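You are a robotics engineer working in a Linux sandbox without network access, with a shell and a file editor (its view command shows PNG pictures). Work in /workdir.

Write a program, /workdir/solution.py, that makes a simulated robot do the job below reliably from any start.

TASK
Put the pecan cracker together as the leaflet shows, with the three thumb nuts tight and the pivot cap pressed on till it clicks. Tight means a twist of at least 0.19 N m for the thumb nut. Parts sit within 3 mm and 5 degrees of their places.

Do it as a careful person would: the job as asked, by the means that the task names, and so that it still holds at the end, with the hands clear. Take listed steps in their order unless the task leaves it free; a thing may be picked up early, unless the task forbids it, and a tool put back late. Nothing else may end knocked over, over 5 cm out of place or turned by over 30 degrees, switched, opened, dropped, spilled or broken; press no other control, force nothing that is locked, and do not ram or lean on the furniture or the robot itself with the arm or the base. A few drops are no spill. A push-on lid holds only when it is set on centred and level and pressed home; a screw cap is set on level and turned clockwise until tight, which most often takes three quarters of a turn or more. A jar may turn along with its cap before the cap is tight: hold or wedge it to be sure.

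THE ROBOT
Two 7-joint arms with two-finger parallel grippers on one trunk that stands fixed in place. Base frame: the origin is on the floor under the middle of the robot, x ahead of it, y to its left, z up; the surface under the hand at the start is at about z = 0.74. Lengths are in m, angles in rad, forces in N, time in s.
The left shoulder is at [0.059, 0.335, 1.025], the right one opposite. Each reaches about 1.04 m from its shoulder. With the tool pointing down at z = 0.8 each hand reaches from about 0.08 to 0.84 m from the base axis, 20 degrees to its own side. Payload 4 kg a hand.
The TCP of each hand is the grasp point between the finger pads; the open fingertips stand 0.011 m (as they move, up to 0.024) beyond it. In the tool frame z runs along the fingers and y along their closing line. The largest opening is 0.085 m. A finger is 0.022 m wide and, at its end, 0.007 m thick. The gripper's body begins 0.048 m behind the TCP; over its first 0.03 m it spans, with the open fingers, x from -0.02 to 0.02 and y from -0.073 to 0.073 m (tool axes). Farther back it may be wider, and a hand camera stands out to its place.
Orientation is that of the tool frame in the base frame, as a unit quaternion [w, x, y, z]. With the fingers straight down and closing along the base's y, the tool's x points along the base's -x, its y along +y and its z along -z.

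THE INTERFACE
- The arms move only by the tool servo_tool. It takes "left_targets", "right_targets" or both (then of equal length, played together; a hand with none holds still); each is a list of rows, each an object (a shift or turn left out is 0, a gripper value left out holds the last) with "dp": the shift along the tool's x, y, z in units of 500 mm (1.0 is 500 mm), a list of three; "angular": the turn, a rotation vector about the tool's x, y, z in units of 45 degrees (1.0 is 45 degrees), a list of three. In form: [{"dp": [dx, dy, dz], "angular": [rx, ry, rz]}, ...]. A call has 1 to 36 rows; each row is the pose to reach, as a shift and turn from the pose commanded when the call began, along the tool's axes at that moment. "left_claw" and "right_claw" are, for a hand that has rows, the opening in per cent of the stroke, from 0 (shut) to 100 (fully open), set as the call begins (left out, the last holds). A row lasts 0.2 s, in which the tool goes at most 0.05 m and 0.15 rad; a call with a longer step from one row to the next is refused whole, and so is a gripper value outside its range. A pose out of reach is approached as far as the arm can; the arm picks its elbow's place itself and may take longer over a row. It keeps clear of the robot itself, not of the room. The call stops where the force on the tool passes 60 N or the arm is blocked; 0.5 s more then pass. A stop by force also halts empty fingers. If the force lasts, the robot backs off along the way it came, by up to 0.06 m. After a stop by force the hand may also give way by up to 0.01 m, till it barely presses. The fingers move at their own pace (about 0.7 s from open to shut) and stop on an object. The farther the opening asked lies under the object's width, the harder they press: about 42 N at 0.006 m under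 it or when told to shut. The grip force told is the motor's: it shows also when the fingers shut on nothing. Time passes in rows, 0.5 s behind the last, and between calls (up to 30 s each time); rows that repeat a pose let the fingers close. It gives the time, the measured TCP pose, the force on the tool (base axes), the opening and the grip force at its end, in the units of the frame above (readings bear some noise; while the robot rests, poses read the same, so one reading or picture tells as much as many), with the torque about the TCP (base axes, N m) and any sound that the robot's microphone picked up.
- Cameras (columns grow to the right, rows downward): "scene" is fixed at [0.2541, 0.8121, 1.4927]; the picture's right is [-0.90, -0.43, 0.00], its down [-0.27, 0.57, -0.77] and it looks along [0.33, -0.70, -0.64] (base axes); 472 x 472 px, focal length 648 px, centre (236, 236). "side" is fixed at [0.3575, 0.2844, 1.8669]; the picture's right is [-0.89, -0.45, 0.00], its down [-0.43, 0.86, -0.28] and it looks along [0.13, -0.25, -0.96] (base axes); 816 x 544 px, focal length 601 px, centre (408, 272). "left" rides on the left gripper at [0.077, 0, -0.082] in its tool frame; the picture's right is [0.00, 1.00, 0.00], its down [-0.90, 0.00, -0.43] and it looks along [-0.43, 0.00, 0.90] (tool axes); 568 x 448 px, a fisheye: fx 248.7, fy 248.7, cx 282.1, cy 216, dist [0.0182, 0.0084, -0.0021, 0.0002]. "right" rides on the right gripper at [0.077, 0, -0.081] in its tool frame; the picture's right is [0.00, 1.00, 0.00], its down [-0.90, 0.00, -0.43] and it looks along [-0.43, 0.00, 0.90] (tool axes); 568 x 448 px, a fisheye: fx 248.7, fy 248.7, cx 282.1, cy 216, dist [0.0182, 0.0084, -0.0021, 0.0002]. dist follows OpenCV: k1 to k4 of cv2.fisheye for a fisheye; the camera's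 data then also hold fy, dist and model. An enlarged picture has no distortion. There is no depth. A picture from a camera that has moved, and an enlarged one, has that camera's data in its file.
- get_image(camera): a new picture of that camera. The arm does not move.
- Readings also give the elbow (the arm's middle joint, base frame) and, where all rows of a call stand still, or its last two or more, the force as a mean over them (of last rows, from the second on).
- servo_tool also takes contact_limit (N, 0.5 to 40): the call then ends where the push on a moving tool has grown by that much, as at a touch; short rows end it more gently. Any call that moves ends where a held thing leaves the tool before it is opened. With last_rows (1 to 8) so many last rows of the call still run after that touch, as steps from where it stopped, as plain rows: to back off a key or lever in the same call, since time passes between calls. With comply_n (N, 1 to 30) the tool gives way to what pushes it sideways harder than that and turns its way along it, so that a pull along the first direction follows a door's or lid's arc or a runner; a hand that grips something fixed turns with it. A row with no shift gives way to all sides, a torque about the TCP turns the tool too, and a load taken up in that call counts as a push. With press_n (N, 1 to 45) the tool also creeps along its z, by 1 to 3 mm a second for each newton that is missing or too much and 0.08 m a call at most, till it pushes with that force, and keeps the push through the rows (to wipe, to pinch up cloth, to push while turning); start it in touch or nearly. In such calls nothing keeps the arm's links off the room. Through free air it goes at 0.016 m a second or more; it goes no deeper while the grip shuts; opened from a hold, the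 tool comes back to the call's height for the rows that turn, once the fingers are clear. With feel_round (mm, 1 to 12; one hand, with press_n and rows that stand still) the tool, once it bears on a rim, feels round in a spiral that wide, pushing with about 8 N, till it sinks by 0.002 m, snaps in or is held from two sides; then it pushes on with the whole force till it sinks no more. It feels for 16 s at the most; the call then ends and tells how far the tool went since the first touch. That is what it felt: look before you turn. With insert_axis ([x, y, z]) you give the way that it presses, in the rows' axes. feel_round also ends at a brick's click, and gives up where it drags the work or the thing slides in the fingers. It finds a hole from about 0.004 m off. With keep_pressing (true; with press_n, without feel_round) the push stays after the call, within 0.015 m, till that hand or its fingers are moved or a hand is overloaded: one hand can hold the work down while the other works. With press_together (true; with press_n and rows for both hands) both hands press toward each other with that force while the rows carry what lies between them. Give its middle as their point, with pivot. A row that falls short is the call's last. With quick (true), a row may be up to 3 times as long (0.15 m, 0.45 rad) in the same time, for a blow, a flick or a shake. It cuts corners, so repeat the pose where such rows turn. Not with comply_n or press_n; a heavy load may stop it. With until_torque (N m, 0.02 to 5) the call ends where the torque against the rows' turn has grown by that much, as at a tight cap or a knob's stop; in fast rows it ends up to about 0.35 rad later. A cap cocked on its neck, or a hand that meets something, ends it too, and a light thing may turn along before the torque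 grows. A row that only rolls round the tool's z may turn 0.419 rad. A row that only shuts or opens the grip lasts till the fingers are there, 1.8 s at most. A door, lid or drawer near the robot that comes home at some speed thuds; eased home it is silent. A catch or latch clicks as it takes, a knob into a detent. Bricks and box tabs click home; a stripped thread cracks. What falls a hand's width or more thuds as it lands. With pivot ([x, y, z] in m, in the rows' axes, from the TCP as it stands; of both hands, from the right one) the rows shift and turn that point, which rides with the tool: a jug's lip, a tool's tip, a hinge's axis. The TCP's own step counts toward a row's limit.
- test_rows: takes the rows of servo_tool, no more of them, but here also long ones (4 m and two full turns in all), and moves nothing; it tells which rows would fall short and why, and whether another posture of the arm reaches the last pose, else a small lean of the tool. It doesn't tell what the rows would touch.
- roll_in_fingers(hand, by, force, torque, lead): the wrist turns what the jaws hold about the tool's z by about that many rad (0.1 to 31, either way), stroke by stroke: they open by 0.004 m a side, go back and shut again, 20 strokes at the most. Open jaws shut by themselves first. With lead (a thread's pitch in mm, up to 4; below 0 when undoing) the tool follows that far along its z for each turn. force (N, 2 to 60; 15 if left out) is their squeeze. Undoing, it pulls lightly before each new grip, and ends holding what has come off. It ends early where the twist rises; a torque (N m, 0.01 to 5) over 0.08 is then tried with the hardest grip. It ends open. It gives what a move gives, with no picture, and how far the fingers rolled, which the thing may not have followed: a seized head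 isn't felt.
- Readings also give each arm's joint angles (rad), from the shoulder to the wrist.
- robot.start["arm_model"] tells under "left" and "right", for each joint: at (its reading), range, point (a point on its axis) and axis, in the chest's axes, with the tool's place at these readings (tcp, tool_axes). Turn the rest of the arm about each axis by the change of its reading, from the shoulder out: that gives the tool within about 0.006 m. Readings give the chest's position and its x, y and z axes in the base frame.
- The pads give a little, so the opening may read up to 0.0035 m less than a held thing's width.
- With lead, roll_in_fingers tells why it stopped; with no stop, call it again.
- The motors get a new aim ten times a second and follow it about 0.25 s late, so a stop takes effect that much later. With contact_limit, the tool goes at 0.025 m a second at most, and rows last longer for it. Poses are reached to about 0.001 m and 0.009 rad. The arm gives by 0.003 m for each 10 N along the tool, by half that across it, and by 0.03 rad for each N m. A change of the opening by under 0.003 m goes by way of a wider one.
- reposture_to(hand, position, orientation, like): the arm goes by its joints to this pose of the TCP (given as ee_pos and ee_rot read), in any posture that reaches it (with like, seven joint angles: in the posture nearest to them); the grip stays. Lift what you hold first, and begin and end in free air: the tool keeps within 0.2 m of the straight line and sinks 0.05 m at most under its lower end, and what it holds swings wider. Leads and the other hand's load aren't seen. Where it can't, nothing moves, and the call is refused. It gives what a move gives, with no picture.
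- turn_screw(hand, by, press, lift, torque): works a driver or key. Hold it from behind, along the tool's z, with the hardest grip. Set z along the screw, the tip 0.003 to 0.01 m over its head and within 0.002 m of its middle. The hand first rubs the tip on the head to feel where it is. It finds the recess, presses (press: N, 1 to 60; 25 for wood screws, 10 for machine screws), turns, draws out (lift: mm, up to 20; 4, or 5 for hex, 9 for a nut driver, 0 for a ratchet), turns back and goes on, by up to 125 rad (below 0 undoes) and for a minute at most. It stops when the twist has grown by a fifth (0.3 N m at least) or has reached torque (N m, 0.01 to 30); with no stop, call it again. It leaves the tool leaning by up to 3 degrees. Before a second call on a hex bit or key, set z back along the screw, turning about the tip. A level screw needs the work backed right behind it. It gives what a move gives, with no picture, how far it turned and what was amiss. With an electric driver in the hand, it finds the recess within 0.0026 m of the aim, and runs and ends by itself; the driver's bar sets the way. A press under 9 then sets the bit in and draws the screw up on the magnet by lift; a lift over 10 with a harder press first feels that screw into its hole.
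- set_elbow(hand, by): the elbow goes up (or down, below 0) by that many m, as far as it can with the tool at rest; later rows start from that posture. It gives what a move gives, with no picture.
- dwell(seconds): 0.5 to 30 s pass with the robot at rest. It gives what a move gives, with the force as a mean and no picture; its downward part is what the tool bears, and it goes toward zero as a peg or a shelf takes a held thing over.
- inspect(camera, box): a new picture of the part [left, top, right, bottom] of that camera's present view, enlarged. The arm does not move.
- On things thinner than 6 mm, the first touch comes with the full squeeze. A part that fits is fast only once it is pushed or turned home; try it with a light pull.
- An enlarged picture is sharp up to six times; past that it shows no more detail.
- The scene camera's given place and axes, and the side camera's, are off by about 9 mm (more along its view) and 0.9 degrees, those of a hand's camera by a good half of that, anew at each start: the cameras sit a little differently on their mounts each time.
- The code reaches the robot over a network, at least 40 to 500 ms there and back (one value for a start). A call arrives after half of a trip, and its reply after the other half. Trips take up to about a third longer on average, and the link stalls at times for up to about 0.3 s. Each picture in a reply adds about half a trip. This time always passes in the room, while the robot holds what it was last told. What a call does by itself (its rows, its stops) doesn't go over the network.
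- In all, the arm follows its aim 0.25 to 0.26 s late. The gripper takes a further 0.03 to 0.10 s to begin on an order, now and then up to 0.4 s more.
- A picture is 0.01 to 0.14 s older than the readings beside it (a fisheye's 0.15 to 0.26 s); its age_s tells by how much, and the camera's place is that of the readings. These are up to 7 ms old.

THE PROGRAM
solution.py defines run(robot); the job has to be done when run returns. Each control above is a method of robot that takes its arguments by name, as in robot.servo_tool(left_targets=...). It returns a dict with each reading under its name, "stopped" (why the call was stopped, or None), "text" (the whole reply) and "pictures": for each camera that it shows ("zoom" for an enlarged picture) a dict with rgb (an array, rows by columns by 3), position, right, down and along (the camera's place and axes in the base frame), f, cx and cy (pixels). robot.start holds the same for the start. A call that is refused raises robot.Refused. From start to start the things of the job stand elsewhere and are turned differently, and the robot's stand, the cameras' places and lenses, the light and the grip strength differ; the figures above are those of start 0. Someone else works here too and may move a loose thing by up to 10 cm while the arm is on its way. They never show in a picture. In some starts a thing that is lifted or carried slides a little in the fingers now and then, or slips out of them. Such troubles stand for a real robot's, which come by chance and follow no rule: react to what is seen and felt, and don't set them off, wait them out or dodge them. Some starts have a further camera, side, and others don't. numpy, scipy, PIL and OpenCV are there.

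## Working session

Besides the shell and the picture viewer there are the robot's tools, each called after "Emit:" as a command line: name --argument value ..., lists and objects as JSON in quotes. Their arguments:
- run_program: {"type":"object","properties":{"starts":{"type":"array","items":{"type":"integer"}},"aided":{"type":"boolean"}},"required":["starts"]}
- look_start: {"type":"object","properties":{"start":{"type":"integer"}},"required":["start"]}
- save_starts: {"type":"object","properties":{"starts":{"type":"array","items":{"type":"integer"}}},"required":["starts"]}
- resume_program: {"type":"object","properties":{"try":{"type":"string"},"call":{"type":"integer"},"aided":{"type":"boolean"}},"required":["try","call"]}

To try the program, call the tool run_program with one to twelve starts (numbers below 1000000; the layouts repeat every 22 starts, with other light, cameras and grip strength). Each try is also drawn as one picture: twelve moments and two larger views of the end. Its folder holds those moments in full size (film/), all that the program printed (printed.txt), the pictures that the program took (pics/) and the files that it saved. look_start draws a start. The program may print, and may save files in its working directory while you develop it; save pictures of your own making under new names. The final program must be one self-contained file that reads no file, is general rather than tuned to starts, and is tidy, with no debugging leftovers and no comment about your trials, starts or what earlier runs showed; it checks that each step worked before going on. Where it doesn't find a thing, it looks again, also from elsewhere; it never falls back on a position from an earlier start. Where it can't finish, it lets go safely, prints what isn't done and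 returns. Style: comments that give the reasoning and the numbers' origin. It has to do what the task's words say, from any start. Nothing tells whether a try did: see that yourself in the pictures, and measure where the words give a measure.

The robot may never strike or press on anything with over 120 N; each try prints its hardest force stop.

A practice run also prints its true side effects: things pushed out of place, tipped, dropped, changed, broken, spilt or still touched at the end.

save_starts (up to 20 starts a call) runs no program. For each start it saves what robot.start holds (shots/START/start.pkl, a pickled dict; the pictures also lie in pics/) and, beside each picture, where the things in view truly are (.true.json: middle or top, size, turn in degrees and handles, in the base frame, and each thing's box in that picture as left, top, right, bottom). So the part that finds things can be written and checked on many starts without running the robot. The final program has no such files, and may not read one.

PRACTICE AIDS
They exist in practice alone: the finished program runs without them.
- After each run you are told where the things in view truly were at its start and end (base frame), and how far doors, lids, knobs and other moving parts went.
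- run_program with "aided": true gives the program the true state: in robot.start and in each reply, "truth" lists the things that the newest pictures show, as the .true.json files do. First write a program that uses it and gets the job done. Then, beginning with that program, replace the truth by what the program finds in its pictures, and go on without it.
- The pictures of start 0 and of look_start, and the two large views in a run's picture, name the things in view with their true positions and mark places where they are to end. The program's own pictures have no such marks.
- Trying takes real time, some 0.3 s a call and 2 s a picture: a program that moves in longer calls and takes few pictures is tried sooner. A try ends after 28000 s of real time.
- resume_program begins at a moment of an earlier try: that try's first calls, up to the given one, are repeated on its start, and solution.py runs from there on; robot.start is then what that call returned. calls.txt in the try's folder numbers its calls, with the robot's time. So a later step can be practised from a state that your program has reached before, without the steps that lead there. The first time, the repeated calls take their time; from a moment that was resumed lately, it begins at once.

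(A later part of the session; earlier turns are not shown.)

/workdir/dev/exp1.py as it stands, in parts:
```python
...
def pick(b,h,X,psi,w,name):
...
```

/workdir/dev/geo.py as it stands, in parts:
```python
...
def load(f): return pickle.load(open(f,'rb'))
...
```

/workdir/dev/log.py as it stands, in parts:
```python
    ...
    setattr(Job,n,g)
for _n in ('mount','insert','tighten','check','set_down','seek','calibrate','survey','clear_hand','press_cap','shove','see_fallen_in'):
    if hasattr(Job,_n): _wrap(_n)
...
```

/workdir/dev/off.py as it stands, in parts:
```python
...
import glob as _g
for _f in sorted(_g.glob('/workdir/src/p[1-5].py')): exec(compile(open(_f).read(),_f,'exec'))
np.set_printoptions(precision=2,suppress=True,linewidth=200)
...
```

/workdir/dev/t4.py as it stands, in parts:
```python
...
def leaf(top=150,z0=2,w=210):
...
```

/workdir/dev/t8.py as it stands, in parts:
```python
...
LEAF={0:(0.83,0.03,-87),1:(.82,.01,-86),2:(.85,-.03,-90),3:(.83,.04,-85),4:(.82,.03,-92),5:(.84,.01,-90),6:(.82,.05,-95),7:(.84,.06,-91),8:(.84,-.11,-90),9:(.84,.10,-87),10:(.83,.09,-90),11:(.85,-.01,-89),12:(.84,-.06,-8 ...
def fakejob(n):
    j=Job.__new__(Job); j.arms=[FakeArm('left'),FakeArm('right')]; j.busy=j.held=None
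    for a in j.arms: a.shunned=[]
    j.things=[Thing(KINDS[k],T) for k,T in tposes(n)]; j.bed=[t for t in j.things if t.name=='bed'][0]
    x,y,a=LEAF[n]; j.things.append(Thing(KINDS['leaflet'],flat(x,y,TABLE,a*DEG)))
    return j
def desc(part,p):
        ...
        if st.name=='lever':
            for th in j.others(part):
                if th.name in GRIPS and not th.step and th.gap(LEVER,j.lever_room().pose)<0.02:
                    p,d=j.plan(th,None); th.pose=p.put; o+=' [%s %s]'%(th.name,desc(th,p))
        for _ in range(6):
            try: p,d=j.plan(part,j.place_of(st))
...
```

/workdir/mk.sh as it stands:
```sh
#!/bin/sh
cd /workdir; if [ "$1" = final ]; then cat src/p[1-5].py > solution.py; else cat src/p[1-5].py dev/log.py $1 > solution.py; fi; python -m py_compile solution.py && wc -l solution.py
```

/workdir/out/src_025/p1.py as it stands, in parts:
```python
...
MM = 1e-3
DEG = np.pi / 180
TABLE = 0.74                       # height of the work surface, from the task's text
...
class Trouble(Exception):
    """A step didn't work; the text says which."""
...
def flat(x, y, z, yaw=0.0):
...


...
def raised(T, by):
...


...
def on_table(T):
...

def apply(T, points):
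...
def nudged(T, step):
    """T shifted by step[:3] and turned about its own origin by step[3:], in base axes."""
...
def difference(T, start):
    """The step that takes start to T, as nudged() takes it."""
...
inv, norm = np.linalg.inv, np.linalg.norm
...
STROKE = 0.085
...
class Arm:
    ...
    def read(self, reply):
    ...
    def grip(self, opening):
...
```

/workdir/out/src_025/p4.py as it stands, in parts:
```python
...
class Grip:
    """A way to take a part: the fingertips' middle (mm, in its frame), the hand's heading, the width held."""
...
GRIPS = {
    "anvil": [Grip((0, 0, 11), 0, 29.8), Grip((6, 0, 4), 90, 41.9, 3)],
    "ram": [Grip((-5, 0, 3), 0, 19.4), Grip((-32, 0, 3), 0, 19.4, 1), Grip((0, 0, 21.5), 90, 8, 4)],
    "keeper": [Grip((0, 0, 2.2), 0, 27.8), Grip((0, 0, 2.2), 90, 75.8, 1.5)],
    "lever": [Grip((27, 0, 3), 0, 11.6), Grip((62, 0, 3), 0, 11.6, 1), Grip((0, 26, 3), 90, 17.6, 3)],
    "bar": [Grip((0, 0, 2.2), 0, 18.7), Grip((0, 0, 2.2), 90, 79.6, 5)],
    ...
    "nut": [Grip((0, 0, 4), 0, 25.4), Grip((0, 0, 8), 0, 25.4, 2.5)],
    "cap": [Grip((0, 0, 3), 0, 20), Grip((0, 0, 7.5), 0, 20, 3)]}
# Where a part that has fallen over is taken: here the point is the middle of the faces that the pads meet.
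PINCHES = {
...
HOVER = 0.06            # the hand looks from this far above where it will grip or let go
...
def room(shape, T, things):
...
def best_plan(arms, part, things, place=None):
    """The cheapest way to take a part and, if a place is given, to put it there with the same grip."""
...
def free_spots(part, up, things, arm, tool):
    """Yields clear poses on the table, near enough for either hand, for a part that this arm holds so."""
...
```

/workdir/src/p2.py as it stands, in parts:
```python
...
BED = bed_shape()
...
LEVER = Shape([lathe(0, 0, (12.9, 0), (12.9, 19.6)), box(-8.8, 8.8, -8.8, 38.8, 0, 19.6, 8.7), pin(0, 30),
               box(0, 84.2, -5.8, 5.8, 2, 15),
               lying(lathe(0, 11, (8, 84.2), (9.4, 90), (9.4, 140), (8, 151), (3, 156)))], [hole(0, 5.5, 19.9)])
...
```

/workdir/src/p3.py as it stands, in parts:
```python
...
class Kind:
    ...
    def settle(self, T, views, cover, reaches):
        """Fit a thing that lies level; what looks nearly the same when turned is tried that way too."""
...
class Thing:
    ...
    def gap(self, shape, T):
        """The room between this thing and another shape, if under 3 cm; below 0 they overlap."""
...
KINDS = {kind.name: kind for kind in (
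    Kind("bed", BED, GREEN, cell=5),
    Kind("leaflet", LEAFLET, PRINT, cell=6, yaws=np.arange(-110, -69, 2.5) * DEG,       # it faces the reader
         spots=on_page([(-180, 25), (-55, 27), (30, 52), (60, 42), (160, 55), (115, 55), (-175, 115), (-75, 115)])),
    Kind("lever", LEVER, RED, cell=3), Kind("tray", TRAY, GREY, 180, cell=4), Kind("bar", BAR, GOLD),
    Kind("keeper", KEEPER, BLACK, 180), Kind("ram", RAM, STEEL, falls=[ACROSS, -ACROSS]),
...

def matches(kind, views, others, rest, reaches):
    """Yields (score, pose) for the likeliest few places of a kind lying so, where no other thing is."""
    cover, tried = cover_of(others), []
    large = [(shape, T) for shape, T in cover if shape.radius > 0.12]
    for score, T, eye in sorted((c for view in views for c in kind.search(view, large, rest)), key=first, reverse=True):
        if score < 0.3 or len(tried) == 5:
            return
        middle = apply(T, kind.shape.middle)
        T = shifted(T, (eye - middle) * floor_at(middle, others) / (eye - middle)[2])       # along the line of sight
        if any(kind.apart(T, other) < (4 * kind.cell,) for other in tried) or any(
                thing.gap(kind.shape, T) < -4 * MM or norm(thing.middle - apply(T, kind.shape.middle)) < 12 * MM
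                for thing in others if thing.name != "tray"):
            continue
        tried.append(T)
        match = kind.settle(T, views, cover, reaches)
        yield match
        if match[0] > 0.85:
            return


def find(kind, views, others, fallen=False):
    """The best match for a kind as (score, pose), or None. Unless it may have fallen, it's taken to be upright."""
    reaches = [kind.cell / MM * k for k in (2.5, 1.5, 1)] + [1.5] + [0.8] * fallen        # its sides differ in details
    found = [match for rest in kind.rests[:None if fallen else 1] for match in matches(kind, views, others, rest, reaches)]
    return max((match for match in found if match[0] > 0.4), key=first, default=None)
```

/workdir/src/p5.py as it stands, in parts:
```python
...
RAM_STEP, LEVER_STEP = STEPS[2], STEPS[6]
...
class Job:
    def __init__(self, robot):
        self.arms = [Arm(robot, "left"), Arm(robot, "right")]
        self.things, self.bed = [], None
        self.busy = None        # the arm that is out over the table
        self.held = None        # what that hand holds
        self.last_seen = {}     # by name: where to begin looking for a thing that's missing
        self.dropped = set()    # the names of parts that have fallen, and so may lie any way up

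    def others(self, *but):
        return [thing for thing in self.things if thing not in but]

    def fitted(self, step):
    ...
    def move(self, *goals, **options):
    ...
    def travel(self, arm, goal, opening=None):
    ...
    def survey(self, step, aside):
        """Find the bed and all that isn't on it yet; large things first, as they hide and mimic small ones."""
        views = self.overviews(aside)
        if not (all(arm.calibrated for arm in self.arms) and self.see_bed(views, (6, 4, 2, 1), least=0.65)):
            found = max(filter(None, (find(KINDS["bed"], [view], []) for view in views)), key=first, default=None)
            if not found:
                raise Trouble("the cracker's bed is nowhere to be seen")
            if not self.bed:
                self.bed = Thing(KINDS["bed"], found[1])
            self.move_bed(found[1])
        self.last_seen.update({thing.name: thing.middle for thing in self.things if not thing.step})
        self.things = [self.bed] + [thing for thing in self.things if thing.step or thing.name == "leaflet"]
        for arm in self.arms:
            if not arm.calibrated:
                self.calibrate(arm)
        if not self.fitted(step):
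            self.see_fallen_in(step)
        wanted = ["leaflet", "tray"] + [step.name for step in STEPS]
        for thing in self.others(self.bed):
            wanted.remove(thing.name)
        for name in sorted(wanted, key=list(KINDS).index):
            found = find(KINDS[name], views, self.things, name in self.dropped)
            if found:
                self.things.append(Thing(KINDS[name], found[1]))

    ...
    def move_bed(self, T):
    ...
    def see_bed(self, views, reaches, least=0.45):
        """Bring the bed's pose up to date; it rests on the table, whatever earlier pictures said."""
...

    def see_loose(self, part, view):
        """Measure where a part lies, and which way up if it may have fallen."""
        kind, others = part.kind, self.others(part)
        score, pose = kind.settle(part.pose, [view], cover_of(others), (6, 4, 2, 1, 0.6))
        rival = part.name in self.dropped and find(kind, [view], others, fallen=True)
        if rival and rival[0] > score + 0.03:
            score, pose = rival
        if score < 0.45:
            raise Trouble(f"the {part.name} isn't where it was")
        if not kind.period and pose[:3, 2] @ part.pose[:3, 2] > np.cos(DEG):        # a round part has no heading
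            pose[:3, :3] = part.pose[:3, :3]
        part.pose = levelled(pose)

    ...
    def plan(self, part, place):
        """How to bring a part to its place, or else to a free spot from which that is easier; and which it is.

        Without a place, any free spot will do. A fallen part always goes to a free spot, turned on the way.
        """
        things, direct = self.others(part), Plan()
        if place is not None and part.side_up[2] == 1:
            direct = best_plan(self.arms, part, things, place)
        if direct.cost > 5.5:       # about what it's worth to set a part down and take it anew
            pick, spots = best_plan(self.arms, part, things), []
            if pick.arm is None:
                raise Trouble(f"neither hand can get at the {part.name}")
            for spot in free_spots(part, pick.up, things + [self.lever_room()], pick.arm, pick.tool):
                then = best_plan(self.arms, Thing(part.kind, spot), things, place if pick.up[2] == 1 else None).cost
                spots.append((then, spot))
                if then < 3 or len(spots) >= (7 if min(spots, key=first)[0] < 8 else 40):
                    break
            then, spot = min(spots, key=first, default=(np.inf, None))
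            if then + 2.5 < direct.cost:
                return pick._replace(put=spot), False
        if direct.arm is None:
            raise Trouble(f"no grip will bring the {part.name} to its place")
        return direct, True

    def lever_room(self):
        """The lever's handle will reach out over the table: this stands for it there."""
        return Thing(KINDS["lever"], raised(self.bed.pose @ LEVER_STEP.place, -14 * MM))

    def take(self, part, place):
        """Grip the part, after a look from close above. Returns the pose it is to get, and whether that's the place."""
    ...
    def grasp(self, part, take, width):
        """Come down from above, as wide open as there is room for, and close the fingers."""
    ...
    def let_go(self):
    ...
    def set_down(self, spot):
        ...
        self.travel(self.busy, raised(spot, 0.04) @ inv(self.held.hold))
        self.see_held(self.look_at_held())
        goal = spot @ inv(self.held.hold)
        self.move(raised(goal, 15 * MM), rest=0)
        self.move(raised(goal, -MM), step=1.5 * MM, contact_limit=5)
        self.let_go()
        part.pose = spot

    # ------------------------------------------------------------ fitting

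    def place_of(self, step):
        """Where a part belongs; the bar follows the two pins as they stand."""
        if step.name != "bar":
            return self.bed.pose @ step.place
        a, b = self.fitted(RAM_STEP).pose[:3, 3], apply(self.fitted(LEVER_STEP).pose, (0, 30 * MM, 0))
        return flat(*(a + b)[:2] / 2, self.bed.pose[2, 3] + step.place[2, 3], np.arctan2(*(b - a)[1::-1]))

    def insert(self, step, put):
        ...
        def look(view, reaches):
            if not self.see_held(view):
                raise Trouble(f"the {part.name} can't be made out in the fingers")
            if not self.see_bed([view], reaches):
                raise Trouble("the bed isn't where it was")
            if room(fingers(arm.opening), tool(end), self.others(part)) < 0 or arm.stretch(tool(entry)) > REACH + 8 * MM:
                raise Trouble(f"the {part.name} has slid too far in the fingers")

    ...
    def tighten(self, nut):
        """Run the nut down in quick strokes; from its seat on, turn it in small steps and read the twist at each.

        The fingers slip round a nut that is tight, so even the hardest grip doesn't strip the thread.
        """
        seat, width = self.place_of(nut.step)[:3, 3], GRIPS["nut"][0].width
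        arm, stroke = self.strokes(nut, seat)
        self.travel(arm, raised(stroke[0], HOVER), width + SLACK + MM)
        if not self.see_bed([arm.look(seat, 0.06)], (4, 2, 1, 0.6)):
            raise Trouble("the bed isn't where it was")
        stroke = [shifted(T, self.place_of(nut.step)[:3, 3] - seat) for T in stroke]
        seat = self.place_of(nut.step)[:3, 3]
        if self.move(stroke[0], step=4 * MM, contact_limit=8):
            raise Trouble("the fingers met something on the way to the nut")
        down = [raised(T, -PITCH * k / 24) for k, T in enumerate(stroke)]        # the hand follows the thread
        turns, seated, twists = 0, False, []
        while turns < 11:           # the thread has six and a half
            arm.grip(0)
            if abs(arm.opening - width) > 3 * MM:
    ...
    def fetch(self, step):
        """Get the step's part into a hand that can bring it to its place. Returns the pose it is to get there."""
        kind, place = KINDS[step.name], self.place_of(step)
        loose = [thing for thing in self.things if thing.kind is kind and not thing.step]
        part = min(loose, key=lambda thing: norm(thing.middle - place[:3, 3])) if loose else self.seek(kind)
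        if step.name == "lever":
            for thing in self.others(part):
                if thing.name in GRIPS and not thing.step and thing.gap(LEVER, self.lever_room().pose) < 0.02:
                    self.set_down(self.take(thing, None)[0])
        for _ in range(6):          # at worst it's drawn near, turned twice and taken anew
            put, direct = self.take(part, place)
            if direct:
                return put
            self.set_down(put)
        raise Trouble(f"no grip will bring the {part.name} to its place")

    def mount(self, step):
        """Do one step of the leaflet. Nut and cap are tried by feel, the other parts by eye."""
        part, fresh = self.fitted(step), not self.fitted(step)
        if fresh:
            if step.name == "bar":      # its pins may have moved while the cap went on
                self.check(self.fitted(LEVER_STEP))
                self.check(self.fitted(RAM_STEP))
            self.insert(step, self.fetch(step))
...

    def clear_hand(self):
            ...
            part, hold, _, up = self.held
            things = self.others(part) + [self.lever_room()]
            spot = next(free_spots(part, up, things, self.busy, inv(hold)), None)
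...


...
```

View /workdir/out/m1.png

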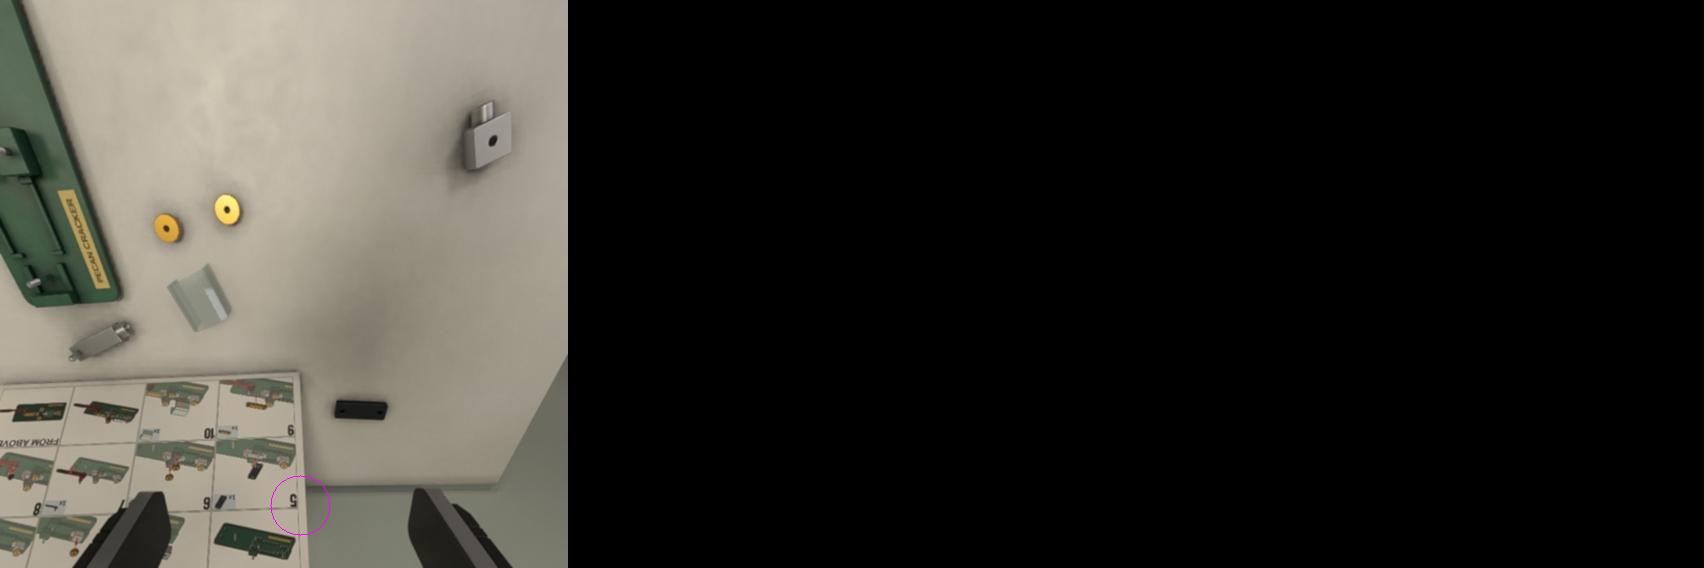

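```bash
cd /workdir && cat > dev/sub.py <<'EOF'
def sub(p,old,new):
    p='/workdir/src/'+p+'.py'; s=open(p).read(); assert s.count(old)==1,(old,s.count(old)); open(p,'w').write(s.replace(old,new))
EOF
cd dev && python - <<'EOF'
from sub import sub
sub('p3','''def matches(kind, views, others, rest, reaches):
    """Yields (score, pose) for the likeliest few places of a kind lying so, where no other thing is."""''','''def matches(kind, views, others, rest, reaches, misses):
    """Yields (score, pose) for the likeliest few places of a kind lying so, where no other thing is.

    A place counts for less each time that the hand went there in vain (misses): it may be a mere likeness.
    """''')
sub('p3','''        match = kind.settle(T, views, cover, reaches)
        yield match
        if match[0] > 0.85:
            return


def find(kind, views, others, fallen=False):''','''        score, T = kind.settle(T, views, cover, reaches)
        score *= 0.7 ** sum(norm(apply(T, kind.shape.middle) - miss) < 0.015 for miss in misses)
        yield score, T
        if score > 0.85:
            return


def find(kind, views, others, fallen=False, misses=()):''')
sub('p3','''    found = [match for rest in kind.rests[:None if fallen else 1] for match in matches(kind, views, others, rest, reaches)]
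''','''    rests = kind.rests if fallen else kind.rests[:1]
    found = [match for rest in rests for match in matches(kind, views, others, rest, reaches, misses)]
''')
sub('p4','''    "cap": [Grip((0, 0, 3), 0, 20), Grip((0, 0, 7.5), 0, 20, 3)]}
''','''    "cap": [Grip((0, 0, 3), 0, 20), Grip((0, 0, 7.5), 0, 20, 3)],
    "bed": [Grip((-9.9, -12.2, 22.5), 90, 31.5), Grip((-9.9, 36.2, 22.5), 90, 31.5, 2)]}       # by a block under the keeper
''')
sub('p5','''        self.dropped = set()    # the names of parts that have fallen, and so may lie any way up
''','''        self.dropped = set()    # the names of parts that have fallen, and so may lie any way up
        self.misses = collections.defaultdict(list)     # by name: where a part seemed to be, but couldn't be taken
        self.bed_began = None   # the bed's pose when it was first seen
''')
sub('p5','''                self.bed = Thing(KINDS["bed"], found[1])
''','''                self.bed, self.bed_began = Thing(KINDS["bed"], found[1]), on_table(found[1])
''')
sub('p5','''find(KINDS[name], views, self.things, name in self.dropped)''','''find(KINDS[name], views, self.things, name in self.dropped, self.misses[name])''')
sub('p5','''        if score < 0.45:
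            raise Trouble(f"the {part.name} isn't where it was")''','''        if score < 0.45:
            self.misses[part.name].append(part.middle)
            raise Trouble(f"the {part.name} isn't where it was")''')
sub('p5','''            if pick.arm is None:
                raise Trouble(f"neither hand can get at the {part.name}")
            for spot in free_spots(part, pick.up, things + [self.lever_room()], pick.arm, pick.tool):''','''            if pick.arm is None:
                self.misses[part.name].append(part.middle)
                raise Trouble(f"neither hand can get at the {part.name}")
            for spot in free_spots(part, pick.up, things + self.reserved(), pick.arm, pick.tool):''')
sub('p5','''    def lever_room(self):
        """The lever's handle will reach out over the table: this stands for it there."""
        return Thing(KINDS["lever"], raised(self.bed.pose @ LEVER_STEP.place, -14 * MM))

''','')
sub('p5','''    # ------------------------------------------------------------ fitting
''','''    # ------------------------------------------------------------ making room for the lever

    def site(self):
        """Where the bed must go for the lever's handle to clear the leaflet; None if it does so already.

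        Shift and turn share the work, so that they stay under the task's 5 cm and 30 degrees if they can.
        """
        leaflet, tray = ([thing for thing in self.things if thing.name == name] for name in ("leaflet", "tray"))
        if self.fitted(LEVER_STEP) or room(LEVER, self.bed.pose @ LEVER_STEP.place, leaflet) > 4 * MM:
            return None
        moves = itertools.product(range(-102, 1, 3), (0, -20, 20), range(-24, 25, 4))
        for x, y, yaw in sorted(moves, key=lambda m: (np.hypot(m[0], m[1]) / 45) ** 4 + (m[2] / 27) ** 4):
            T = nudged(self.bed_began, np.array([x * MM, y * MM, 0, 0, 0, yaw * DEG]))
            if room(LEVER, T @ LEVER_STEP.place, leaflet) > 9 * MM and room(BED, T, leaflet + tray) > 9 * MM:
                return T
        return None

    def reserved(self):
        """Stand-ins for what will yet take up room on the table: the lever's handle, and the bed if it's to move."""
        site = self.site()
        lever = Thing(KINDS["lever"], raised((self.bed.pose if site is None else site) @ LEVER_STEP.place, -14 * MM))
        return [lever] if site is None else [lever, Thing(self.bed.kind, site)]

    def make_room(self):
        for _ in range(4):
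            reserved, site = self.reserved(), self.site()
            for part in self.others(self.bed):
                if part.name in GRIPS and not part.step and room(
                        part.shape, part.pose, [thing for thing in reserved if thing.kind is not part.kind]) < 0.02:
                    self.set_down(self.take(part, None)[0])
            if site is None:
                return
            self.drag_bed(site)
        raise Trouble("the bed can't be drawn back from the leaflet")

    def drag_bed(self, site):
        bed = self.bed
        plan = best_plan(self.arms, bed, [thing for thing in self.others(bed) if not thing.step], site)
        if plan.arm is None:
            raise Trouble("neither hand can get at the bed")
        self.travel(plan.arm, raised(plan.take @ plan.tool, HOVER), STROKE)
        self.expect_bed(plan.arm.look(bed.middle, 0.12), (5, 3, 2, 1))
        self.grasp(bed, bed.pose @ plan.tool, plan.grip.width)
        hold, self.held = self.held.hold, None      # it's never to be lifted
        self.move(site @ inv(hold), step=2 * MM, contact_limit=40)
        self.move_bed(plan.arm.pose @ hold)
        self.let_go()
        plan.arm.grip(STROKE)
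        self.expect_bed(plan.arm.look(bed.middle, 0.12), (14, 10, 6, 4, 2, 1))

    # ------------------------------------------------------------ fitting
''')
sub('p5','''    def see_loose(self, part, view):''','''    def expect_bed(self, view, reaches):
        if not self.see_bed([view], reaches):
            raise Trouble("the bed isn't where it was")

    def see_loose(self, part, view):''')
sub('p5','''            if not self.see_bed([view], reaches):
                raise Trouble("the bed isn't where it was")
            if room(''','''            self.expect_bed(view, reaches)
            if room(''')
sub('p5','''        if not self.see_bed([arm.look(seat, 0.06)], (4, 2, 1, 0.6)):
            raise Trouble("the bed isn't where it was")
''','''        self.expect_bed(arm.look(seat, 0.06), (4, 2, 1, 0.6))
''')
sub('p5','''        if step.name == "lever":
            for thing in self.others(part):
                if thing.name in GRIPS and not thing.step and thing.gap(LEVER, self.lever_room().pose) < 0.02:
                    self.set_down(self.take(thing, None)[0])
''','')
sub('p5','''        if fresh:
            if step.name == "bar": ''','''        if fresh:
            if step.name == "lever":
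                self.make_room()
            if step.name == "bar": ''')
sub('p5','''self.others(part) + [self.lever_room()]''','''self.others(part) + self.reserved()''')
EOF
sed -i "s/'shove','see_fallen_in'/'shove','see_fallen_in','drag_bed'/" log.py
python - <<'EOF'
s=open('t8.py').read()
s=s.replace("x,y,a=LEAF[n]; j.things.append(Thing(KINDS['leaflet'],flat(x,y,TABLE,a*DEG)))","j.things.append(Thing(KINDS['leaflet'],pickle.load(open('/workdir/out/leaf.pkl','rb'))[n])); j.bed_began=j.bed.pose; j.misses=collections.defaultdict(list)")
a=s.index("            for th in j.others(part):"); b=s.index("        for _ in range(6):")
s=s[:a]+'''            t1=time.time(); res,site=j.reserved(),j.site()
            for th in j.others(j.bed):
                if th.name in GRIPS and not th.step and room(th.shape,th.pose,[r for r in res if r.kind is not th.kind])<0.02:
                    p,d=j.plan(th,None); th.pose=p.put; o+=' [%s %s]'%(th.name,desc(th,p))
            if site is not None:
                p=best_plan(j.arms,j.bed,[t for t in j.others(j.bed) if not t.step],site); o+=' BED %s %s %.1fs'%((difference(site,j.bed.pose)[[0,1,5]]*[1e3,1e3,57.3]).round(),desc(j.bed,p),time.time()-t1); j.move_bed(site)
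'''+s[b:]
s=s[:s.index('LEAF=')]+s[s.index('def fakejob'):]
open('t8.py','w').write(s)
EOF
(OMP_NUM_THREADS=1 python t8.py 6 0 1 2 3 4 5 8 9 10 11 > ../out/a.txt & OMP_NUM_THREADS=1 python t8.py 7 $(seq 12 21) > ../out/b.txt; wait); cat ../out/a.txt ../out/b.txt
```

```text
6 | anv l0/0(1.4) | nut r0/0(2.4) | ram l0/0(2.2) | kee l1/0(2.6) | nut r0/0(1.9) | nut r0/0(1.1) | lev BED [-24.   0.  16.] r0/0(0.0) 1.0s r0/0(0.5)> l0/4(3.6) | cap l0/0(3.0) | bar r0/0(1.1) | gua l0/0(0.1) t=11
0 | anv l0/0(0.0)> r0/0(2.3) | nut r0/0(2.2) | ram l2/4(5.4)> l0/0(2.3) | kee l1/0(2.6) | nut l0/0(2.1) | nut r0/0(1.9) | lev r1/8(3.4)> l0/8(4.6) | cap r0/4(3.2) | bar l0/0(1.7) | gua l0/0(0.0) t=11
1 | anv l0/0(1.4) | nut l0/0(1.9) | ram l0/46(10.0)> l0/8(4.8) | kee l1/4(4.3) | nut r0/12(4.4) | nut r0/4(2.6) | lev r0/0(2.2) | cap r0/0(2.0) | bar r0/8(2.4) | gua l1/4(5.5)> l0/0(0.5) t=6
2 | anv l0/12(3.1)> r0/4(3.1) | nut r0/4(3.0) | ram l0/0(3.0) | kee l1/4(4.5) | nut r0/0(1.1) | nut r0/4(1.9) | lev r0/4(3.5) | cap r0/0(1.7) | bar r0/0(0.7) | gua l0/12(3.7) t=7
3 | anv l0/0(1.3) | nut r0/0(0.0)> l0/0(1.2) | ram l0/0(2.2) | kee l1/0(2.6) | nut r0/22(4.7)> l0/0(1.4) | nut r0/4(2.5) | lev l0/22(5.2)> r0/0(1.9) | cap r0/0(1.7) | bar l0/0(1.1) | gua l0/0(0.0) t=11
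4 | anv l0/0(1.3) | nut l0/17(5.2) | ram l0/0(2.7) | kee l0/28(5.9)> l1/0(2.9) | nut l0/0(2.1) | nut r0/0(1.7) | lev r0/0(1.9) | cap r0/0(1.7) | bar r0/0(0.8) | gua l0/0(0.0) t=5
5 | anv l0/0(1.3) | nut l0/0(1.3) | ram l0/0(2.6) | kee l1/0(2.8) | nut l0/0(3.9) | nut r0/0(1.7) | lev r0/0(1.9) | cap r0/0(1.7) | bar r0/0(0.8) | gua l1/22(9.1)> l0/0(0.0) t=6
8 | anv l0/0(1.8) | nut r0/0(1.2) | ram l0/0(2.4) | kee l0/4(1.5)> r1/0(2.7) | nut r1/0(4.9) | nut r0/0(1.1) | lev [guard l0/17(4.1)] r0/22(5.3)> l0/0(2.1) | cap r0/0(1.7) | bar r0/0(0.5) | gua r0/0(0.1) t=7
9 | anv l0/0(1.4) | nut r0/0(2.0) | ram l2/4(5.4)> l0/0(2.2) | kee l1/17(5.3)> l1/0(2.6) | nut l0/0(1.9) | nut r0/0(2.3) | lev l0/17(4.1)> l0/0(2.0) | cap r0/8(4.5) | bar l0/0(0.5) | gua l0/0(0.0) t=6
10 | anv l0/0(1.3) | nut l0/0(1.2) | ram l0/0(2.2) | kee l1/40(10.2)> l1/0(2.7) | nut l0/12(4.5) | nut r0/8(5.2) | lev r0/0(2.1) | cap l0/0(1.7) | bar l0/0(1.3) | gua l0/8(2.5) t=8
11 | anv l0/0(1.3) | nut l0/0(1.5) | ram l0/0(2.7) | kee l0/8(2.3)> l1/0(2.9) | nut r0/8(3.3) | nut r0/0(1.7) | lev r0/4(3.4) | cap r0/0(1.7) | bar r0/4(1.9) | gua l0/0(0.0) t=5
7 | anv l0/0(1.3) | nut l0/0(1.2) | ram l0/0(2.2) | kee l0/17(4.2)> l1/0(2.6) | nut r0/8(3.8) | nut r0/4(2.8) | lev BED [-36.   0.  24.] l0/0(0.0) 1.7s r0/28(6.5)> l0/0(2.5) | cap l0/4(3.8) | bar l0/0(0.5) | gua l0/0(0.4) t=10
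12 | anv l0/0(0.6)> l0/4(2.7) | nut l0/0(2.3) | ram l0/0(2.2) | kee l1/4(4.3) | nut r0/0(1.6) | nut r0/12(4.8) | lev r0/0(2.5) | cap r0/4(3.6) | bar l0/0(0.7) | gua l0/0(0.0) t=6
13 | anv l0/0(1.5) | nut r0/0(4.5) | ram l0/0(2.2) | kee l0/22(5.0)> l1/0(2.6) | nut r0/0(2.8) | nut r0/0(2.3) | lev r2/34(10.1)> l0/0(2.0) | cap r0/0(4.9) | bar r0/4(2.8) | gua l0/0(0.7) t=8
14 | anv l0/0(1.4) | nut l0/0(1.4) | ram l0/12(3.1)> l0/0(2.2) | kee l1/22(6.4)> l1/0(2.7) | nut l0/0(1.1) | nut l0/0(1.1) | lev r0/0(2.7) | cap r0/12(4.9)> l0/0(1.7) | bar r0/0(0.7) | gua l0/0(0.0) t=14
15 | anv l0/0(1.3) | nut r0/0(2.0)> l0/0(1.4) | ram l0/0(2.2) | kee l1/0(3.4) | nut r0/8(3.9) | nut r0/4(3.5) | lev l0/0(1.8) | cap r0/0(3.2) | bar l0/0(1.0) | gua l0/4(1.4) t=6
16 | anv l0/0(0.0)> r0/22(7.1) | nut r0/12(4.5) | ram l0/0(0.0)> r0/0(3.0) | kee l0/40(8.5)> r1/4(4.3) | nut r0/8(3.5) | nut r0/8(3.6) | lev r0/0(1.8) | cap r1/0(3.1) | bar r0/0(1.1) | gua l0/0(0.6)> r0/12(3.4) t=14
17 | anv l0/0(1.4) | nut r0/0(1.3) | ram r0/0(2.8) | kee l1/0(2.6) | nut r0/0(1.6) | nut r0/0(1.6) | lev r2/0(3.7)> l0/0(2.1) | cap r0/0(2.5) | bar r0/0(1.2) | gua l0/0(0.0) t=5
18 | anv l0/0(1.3) | nut r0/4(2.0) | ram l0/0(2.4) | kee l1/17(5.5)> r1/0(2.6) | nut r0/8(3.5) | nut r0/0(1.1) | lev [cap r0/0(0.5)] r0/0(2.2) | cap r0/0(1.7) | bar r0/0(0.5) | gua l0/0(0.0) t=7
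19 | anv r0/8(4.1) | nut r0/8(3.5) | ram l1/8(3.5)> r0/0(2.2) | kee r1/4(4.7) | nut r0/0(1.1) | nut r0/0(1.6) | lev r0/0(2.4) | cap r1/0(5.2) | bar r0/0(0.9) | gua l0/17(4.9) t=6
20 | anv l0/8(4.6) | nut r0/17(5.5) | ram l0/17(4.1)> l0/0(2.2) | kee l1/0(2.6) | nut r0/0(2.1) | nut r0/8(3.8) | lev l0/0(2.3) | cap r0/0(2.7) | bar r0/0(1.2) | gua l0/0(0.4) t=20
21 | anv l0/0(2.1) | nut r0/0(1.2) | ram l0/0(2.2) | kee l1/4(4.2) | nut r0/0(2.1) | nut r0/0(1.6) | lev [guard l0/0(0.0)] r1/0(4.7) | cap r0/0(2.4) | bar l0/0(0.5) | gua r0/0(0.0) t=4
```

```bash
cd /workdir/dev && python - <<'EOF'
from sub import sub
sub('p5','(m[2] / 27) ** 4','(m[2] / 24) ** 4')
EOF
cd ..; ./mk.sh
```

```text
1566 solution.py
```

Emit:
run_program --starts '[315,336,337,359,327,328]' --aided true

```text
start 315: the program ran to its end; ended at 1384 s after 436 calls; force stops 0; side effects: none; picture: runs/027_start315/film.png
truly, at the start (base frame, m): cracker bed middle [0.668, 0.083, 0.769], turned 9.0 degrees; anvil block middle [0.551, 0.264, 0.753], turned -139.0 degrees; ram middle [0.456, 0.275, 0.76], turned -142.0 degrees; keeper plate middle [0.842, 0.373, 0.745], turned 134.0 degrees; cracker lever middle [0.791, -0.162, 0.76], turned -90.0 degrees; connecting bar middle [0.415, 0.069, 0.745], turned -101.0 degrees; shell guard middle [0.749, 0.291, 0.76], turned 15.0 degrees; thumb nut middle [0.482, 0.09, 0.747], turned -16.0 degrees; thumb nut middle [0.659, -0.197, 0.747], turned -97.0 degrees; thumb nut middle [0.688, -0.275, 0.747], turned 33.0 degrees; pivot cap middle [0.649, -0.115, 0.748], turned 147.0 degrees; parts tray middle [0.55, -0.19, 0.745], turned -90.0 degrees
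truly, at the end (base frame, m): cracker bed middle [0.644, 0.087, 0.769], turned 14.0 degrees; anvil block middle [0.538, 0.072, 0.767], turned 14.0 degrees; ram middle [0.635, 0.097, 0.774], turned 15.0 degrees; keeper plate middle [0.632, 0.096, 0.78], turned 14.0 degrees; cracker lever middle [0.791, -0.162, 0.76], turned -90.0 degrees; connecting bar middle [0.415, 0.069, 0.745], turned -101.0 degrees; shell guard middle [0.749, 0.291, 0.76], turned 15.0 degrees; thumb nut middle [0.532, 0.071, 0.787], turned 77.0 degrees; thumb nut middle [0.625, 0.123, 0.792], turned 56.0 degrees; thumb nut middle [0.638, 0.069, 0.792], turned -174.0 degrees; pivot cap middle [0.649, -0.115, 0.748], turned 147.0 degrees
Trouble: the bed isn't where it was.
Trouble: the bed isn't where it was.
Trouble: the left arm was stopped on its way: out of reach.
Trouble: the bed isn't where it was.
Trouble: the bed isn't where it was.
Trouble: the left arm was stopped on its way: out of reach.
Trouble: the bed isn't where it was.
Trouble: the bed isn't where it was.
Not done: lever, cap, bar, guard.

start 336: the program ran to its end; ended at 1664 s after 500 calls; force stops 0; side effects: none; picture: runs/027_start336/film.png
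truly, at the start (base frame, m): cracker bed middle [0.629, -0.004, 0.769], turned 10.0 degrees; anvil block middle [0.515, 0.276, 0.753], turned -2.0 degrees; ram middle [0.574, 0.143, 0.76], turned 44.0 degrees; keeper plate middle [0.627, 0.4, 0.745], turned 149.0 degrees; cracker lever middle [0.744, -0.341, 0.76], turned -118.0 degrees; connecting bar middle [0.581, -0.485, 0.745], turned -55.0 degrees; shell guard middle [0.68, 0.211, 0.76], turned 151.0 degrees; thumb nut middle [0.564, -0.301, 0.751], turned -29.0 degrees; thumb nut middle [0.751, -0.191, 0.747], turned -88.0 degrees; thumb nut middle [0.437, -0.295, 0.747], turned -41.0 degrees; pivot cap middle [0.34, -0.137, 0.748], turned 71.0 degrees; parts tray middle [0.555, -0.241, 0.745], turned -84.0 degrees
truly, at the end (base frame, m): cracker bed middle [0.611, -0.011, 0.769], turned 12.0 degrees; anvil block middle [0.503, -0.021, 0.767], turned 12.0 degrees; ram middle [0.601, -0.001, 0.774], turned 14.0 degrees; keeper plate middle [0.599, -0.001, 0.78], turned -168.0 degrees; cracker lever middle [0.744, -0.341, 0.76], turned -118.0 degrees; connecting bar middle [0.581, -0.485, 0.745], turned -55.0 degrees; shell guard middle [0.68, 0.211, 0.76], turned 151.0 degrees; thumb nut middle [0.498, -0.023, 0.787], turned -19.0 degrees; thumb nut middle [0.593, 0.026, 0.792], turned 19.0 degrees; thumb nut middle [0.604, -0.029, 0.792], turned 103.0 degrees; pivot cap middle [0.34, -0.137, 0.748], turned 71.0 degrees; parts tray middle [0.555, -0.241, 0.745], turned -84.0 degrees
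Trouble: the bed isn't where it was.
Trouble: the bed isn't where it was.
Trouble: the bed isn't where it was.
Trouble: the bed isn't where it was.
Trouble: the bed isn't where it was.
Trouble: the bed isn't where it was.
Trouble: the bed isn't where it was.
Trouble: the bed isn't where it was.
Not done: lever, cap, bar, guard.

start 337: the program ran to its end; ended at 1558 s after 463 calls; force stops 0; side effects: none; picture: runs/027_start337/film.png
truly, at the start (base frame, m): cracker bed middle [0.668, 0.083, 0.769], turned 9.0 degrees; anvil block middle [0.551, 0.265, 0.753], turned -139.0 degrees; ram middle [0.456, 0.276, 0.76], turned -142.0 degrees; keeper plate middle [0.842, 0.373, 0.745], turned 134.0 degrees; cracker lever middle [0.791, -0.161, 0.76], turned -90.0 degrees; connecting bar middle [0.415, 0.069, 0.745], turned -101.0 degrees; shell guard middle [0.749, 0.291, 0.76], turned 15.0 degrees; thumb nut middle [0.482, 0.09, 0.747], turned -16.0 degrees; thumb nut middle [0.659, -0.196, 0.747], turned -97.0 degrees; thumb nut middle [0.688, -0.275, 0.747], turned 33.0 degrees; pivot cap middle [0.649, -0.115, 0.748], turned 147.0 degrees; parts tray middle [0.55, -0.19, 0.745], turned -90.0 degrees
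truly, at the end (base frame, m): cracker bed middle [0.642, 0.088, 0.769], turned 15.0 degrees; anvil block middle [0.535, 0.073, 0.767], turned 15.0 degrees; ram middle [0.63, 0.097, 0.774], turned 16.0 degrees; keeper plate middle [0.629, 0.098, 0.78], turned -166.0 degrees; cracker lever middle [0.791, -0.161, 0.76], turned -90.0 degrees; connecting bar middle [0.415, 0.069, 0.745], turned -101.0 degrees; shell guard middle [0.749, 0.291, 0.76], turned 15.0 degrees; thumb nut middle [0.529, 0.071, 0.787], turned 44.0 degrees; thumb nut middle [0.622, 0.124, 0.792], turned 51.0 degrees; thumb nut middle [0.636, 0.07, 0.792], turned -174.0 degrees; pivot cap middle [0.649, -0.115, 0.748], turned 147.0 degrees
Trouble: the keeper slipped out of the fingers.
Trouble: the bed isn't where it was.
Trouble: the bed isn't where it was.
Trouble: the left arm was stopped on its way: out of reach.
Trouble: the bed isn't where it was.
Trouble: the bed isn't where it was.
Trouble: the bed isn't where it was.
Trouble: the bed isn't where it was.
Trouble: the bed isn't where it was.
Not done: lever, cap, bar, guard.

start 359: the program ran to its end; ended at 1521 s after 493 calls; force stops 0; side effects: none; picture: runs/027_start359/film.png
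truly, at the start (base frame, m): cracker bed middle [0.668, 0.083, 0.769], turned 9.0 degrees; anvil block middle [0.551, 0.264, 0.753], turned -139.0 degrees; ram middle [0.456, 0.275, 0.76], turned -142.0 degrees; keeper plate middle [0.842, 0.373, 0.745], turned 134.0 degrees; cracker lever middle [0.791, -0.162, 0.76], turned -90.0 degrees; connecting bar middle [0.415, 0.069, 0.745], turned -101.0 degrees; shell guard middle [0.749, 0.291, 0.76], turned 15.0 degrees; thumb nut middle [0.482, 0.09, 0.747], turned -16.0 degrees; thumb nut middle [0.659, -0.197, 0.747], turned -97.0 degrees; thumb nut middle [0.688, -0.275, 0.747], turned 33.0 degrees; pivot cap middle [0.649, -0.115, 0.748], turned 147.0 degrees; parts tray middle [0.55, -0.19, 0.745], turned -90.0 degrees
truly, at the end (base frame, m): cracker bed middle [0.645, 0.086, 0.769], turned 13.0 degrees; anvil block middle [0.538, 0.074, 0.767], turned 13.0 degrees; ram middle [0.631, 0.095, 0.774], turned 14.0 degrees; keeper plate middle [0.633, 0.095, 0.78], turned 13.0 degrees; cracker lever middle [0.791, -0.162, 0.76], turned -90.0 degrees; connecting bar middle [0.415, 0.069, 0.745], turned -101.0 degrees; shell guard middle [0.749, 0.291, 0.76], turned 15.0 degrees; thumb nut middle [0.532, 0.073, 0.787], turned -168.0 degrees; thumb nut middle [0.626, 0.123, 0.792], turned 51.0 degrees; thumb nut middle [0.639, 0.068, 0.792], turned -175.0 degrees; pivot cap middle [0.649, -0.115, 0.748], turned 147.0 degrees
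Trouble: the ram has slid too far in the fingers.
Trouble: the bed isn't where it was.
Trouble: the bed isn't where it was.
Trouble: the left arm was stopped on its way: out of reach.
Trouble: the bed isn't where it was.
Trouble: the bed isn't where it was.
Trouble: the bed isn't where it was.
Trouble: the bed isn't where it was.
Trouble: the bed isn't where it was.
Not done: lever, cap, bar, guard.

start 327: the program ran to its end; ended at 1278 s after 395 calls; force stops 0; side effects: none; picture: runs/027_start327/film.png
truly, at the start (base frame, m): cracker bed middle [0.65, -0.096, 0.769], turned -178.0 degrees; anvil block middle [0.459, 0.088, 0.753], turned -104.0 degrees; ram middle [0.742, 0.031, 0.76], turned 26.0 degrees; keeper plate middle [0.637, 0.116, 0.745], turned 90.0 degrees; cracker lever middle [0.785, -0.413, 0.76], turned -15.0 degrees; connecting bar middle [0.59, -0.474, 0.745], turned -9.0 degrees; shell guard middle [0.621, 0.236, 0.76], turned 35.0 degrees; thumb nut middle [0.594, -0.309, 0.747], turned 36.0 degrees; thumb nut middle [0.669, -0.199, 0.747], turned 139.0 degrees; thumb nut middle [0.756, -0.317, 0.747], turned -45.0 degrees; pivot cap middle [0.472, -0.259, 0.752], turned 148.0 degrees; parts tray middle [0.426, -0.303, 0.745], turned -103.0 degrees
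truly, at the end (base frame, m): cracker bed middle [0.65, -0.096, 0.769], turned -178.0 degrees; anvil block middle [0.758, -0.104, 0.767], turned -178.0 degrees; ram middle [0.659, -0.107, 0.774], turned -179.0 degrees; keeper plate middle [0.661, -0.107, 0.78], turned -178.0 degrees; cracker lever middle [0.495, -0.095, 0.774], turned -178.0 degrees; connecting bar middle [0.597, -0.108, 0.779], turned -178.0 degrees; shell guard middle [0.71, -0.105, 0.774], turned 2.0 degrees; thumb nut middle [0.661, -0.135, 0.792], turned -31.0 degrees; thumb nut middle [0.763, -0.104, 0.787], turned -115.0 degrees; thumb nut middle [0.659, -0.079, 0.792], turned 72.0 degrees; pivot cap middle [0.565, -0.08, 0.783], turned -170.0 degrees; parts tray middle [0.426, -0.303, 0.745], turned -103.0 degrees
Trouble: the nut slipped out of the fingers.
The cracker is assembled.

start 328: the program ran to its end; ended at 1276 s after 420 calls; force stops 0; side effects: none; picture: runs/027_start328/film.png
truly, at the start (base frame, m): cracker bed middle [0.642, 0.1, 0.769], turned 166.0 degrees; anvil block middle [0.756, 0.232, 0.753], turned -95.0 degrees; ram middle [0.86, 0.279, 0.76], turned 139.0 degrees; keeper plate middle [0.642, 0.278, 0.745], turned 109.0 degrees; cracker lever middle [0.442, -0.107, 0.76], turned 143.0 degrees; connecting bar middle [0.652, -0.197, 0.745], turned 51.0 degrees; shell guard middle [0.492, 0.272, 0.76], turned -73.0 degrees; thumb nut middle [0.669, -0.283, 0.747], turned 105.0 degrees; thumb nut middle [0.758, -0.289, 0.747], turned -153.0 degrees; thumb nut middle [0.728, -0.354, 0.747], turned 8.0 degrees; pivot cap middle [0.587, -0.415, 0.748], turned 128.0 degrees; parts tray middle [0.55, -0.29, 0.745], turned -90.0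 degrees
truly, at the end (base frame, m): cracker bed middle [0.642, 0.1, 0.769], turned 166.0 degrees; anvil block middle [0.743, 0.063, 0.767], turned 166.0 degrees; ram middle [0.646, 0.087, 0.774], turned 166.0 degrees; keeper plate middle [0.649, 0.086, 0.78], turned 166.0 degrees; cracker lever middle [0.492, 0.144, 0.774], turned 166.0 degrees; connecting bar middle [0.586, 0.103, 0.779], turned 166.0 degrees; shell guard middle [0.697, 0.075, 0.774], turned -14.0 degrees; thumb nut middle [0.642, 0.059, 0.792], turned -10.0 degrees; thumb nut middle [0.749, 0.061, 0.787], turned -91.0 degrees; thumb nut middle [0.655, 0.113, 0.792], turned 90.0 degrees; pivot cap middle [0.565, 0.138, 0.783], turned -48.0 degrees; parts tray middle [0.55, -0.29, 0.745], turned -90.0 degrees
The cracker is assembled.
```

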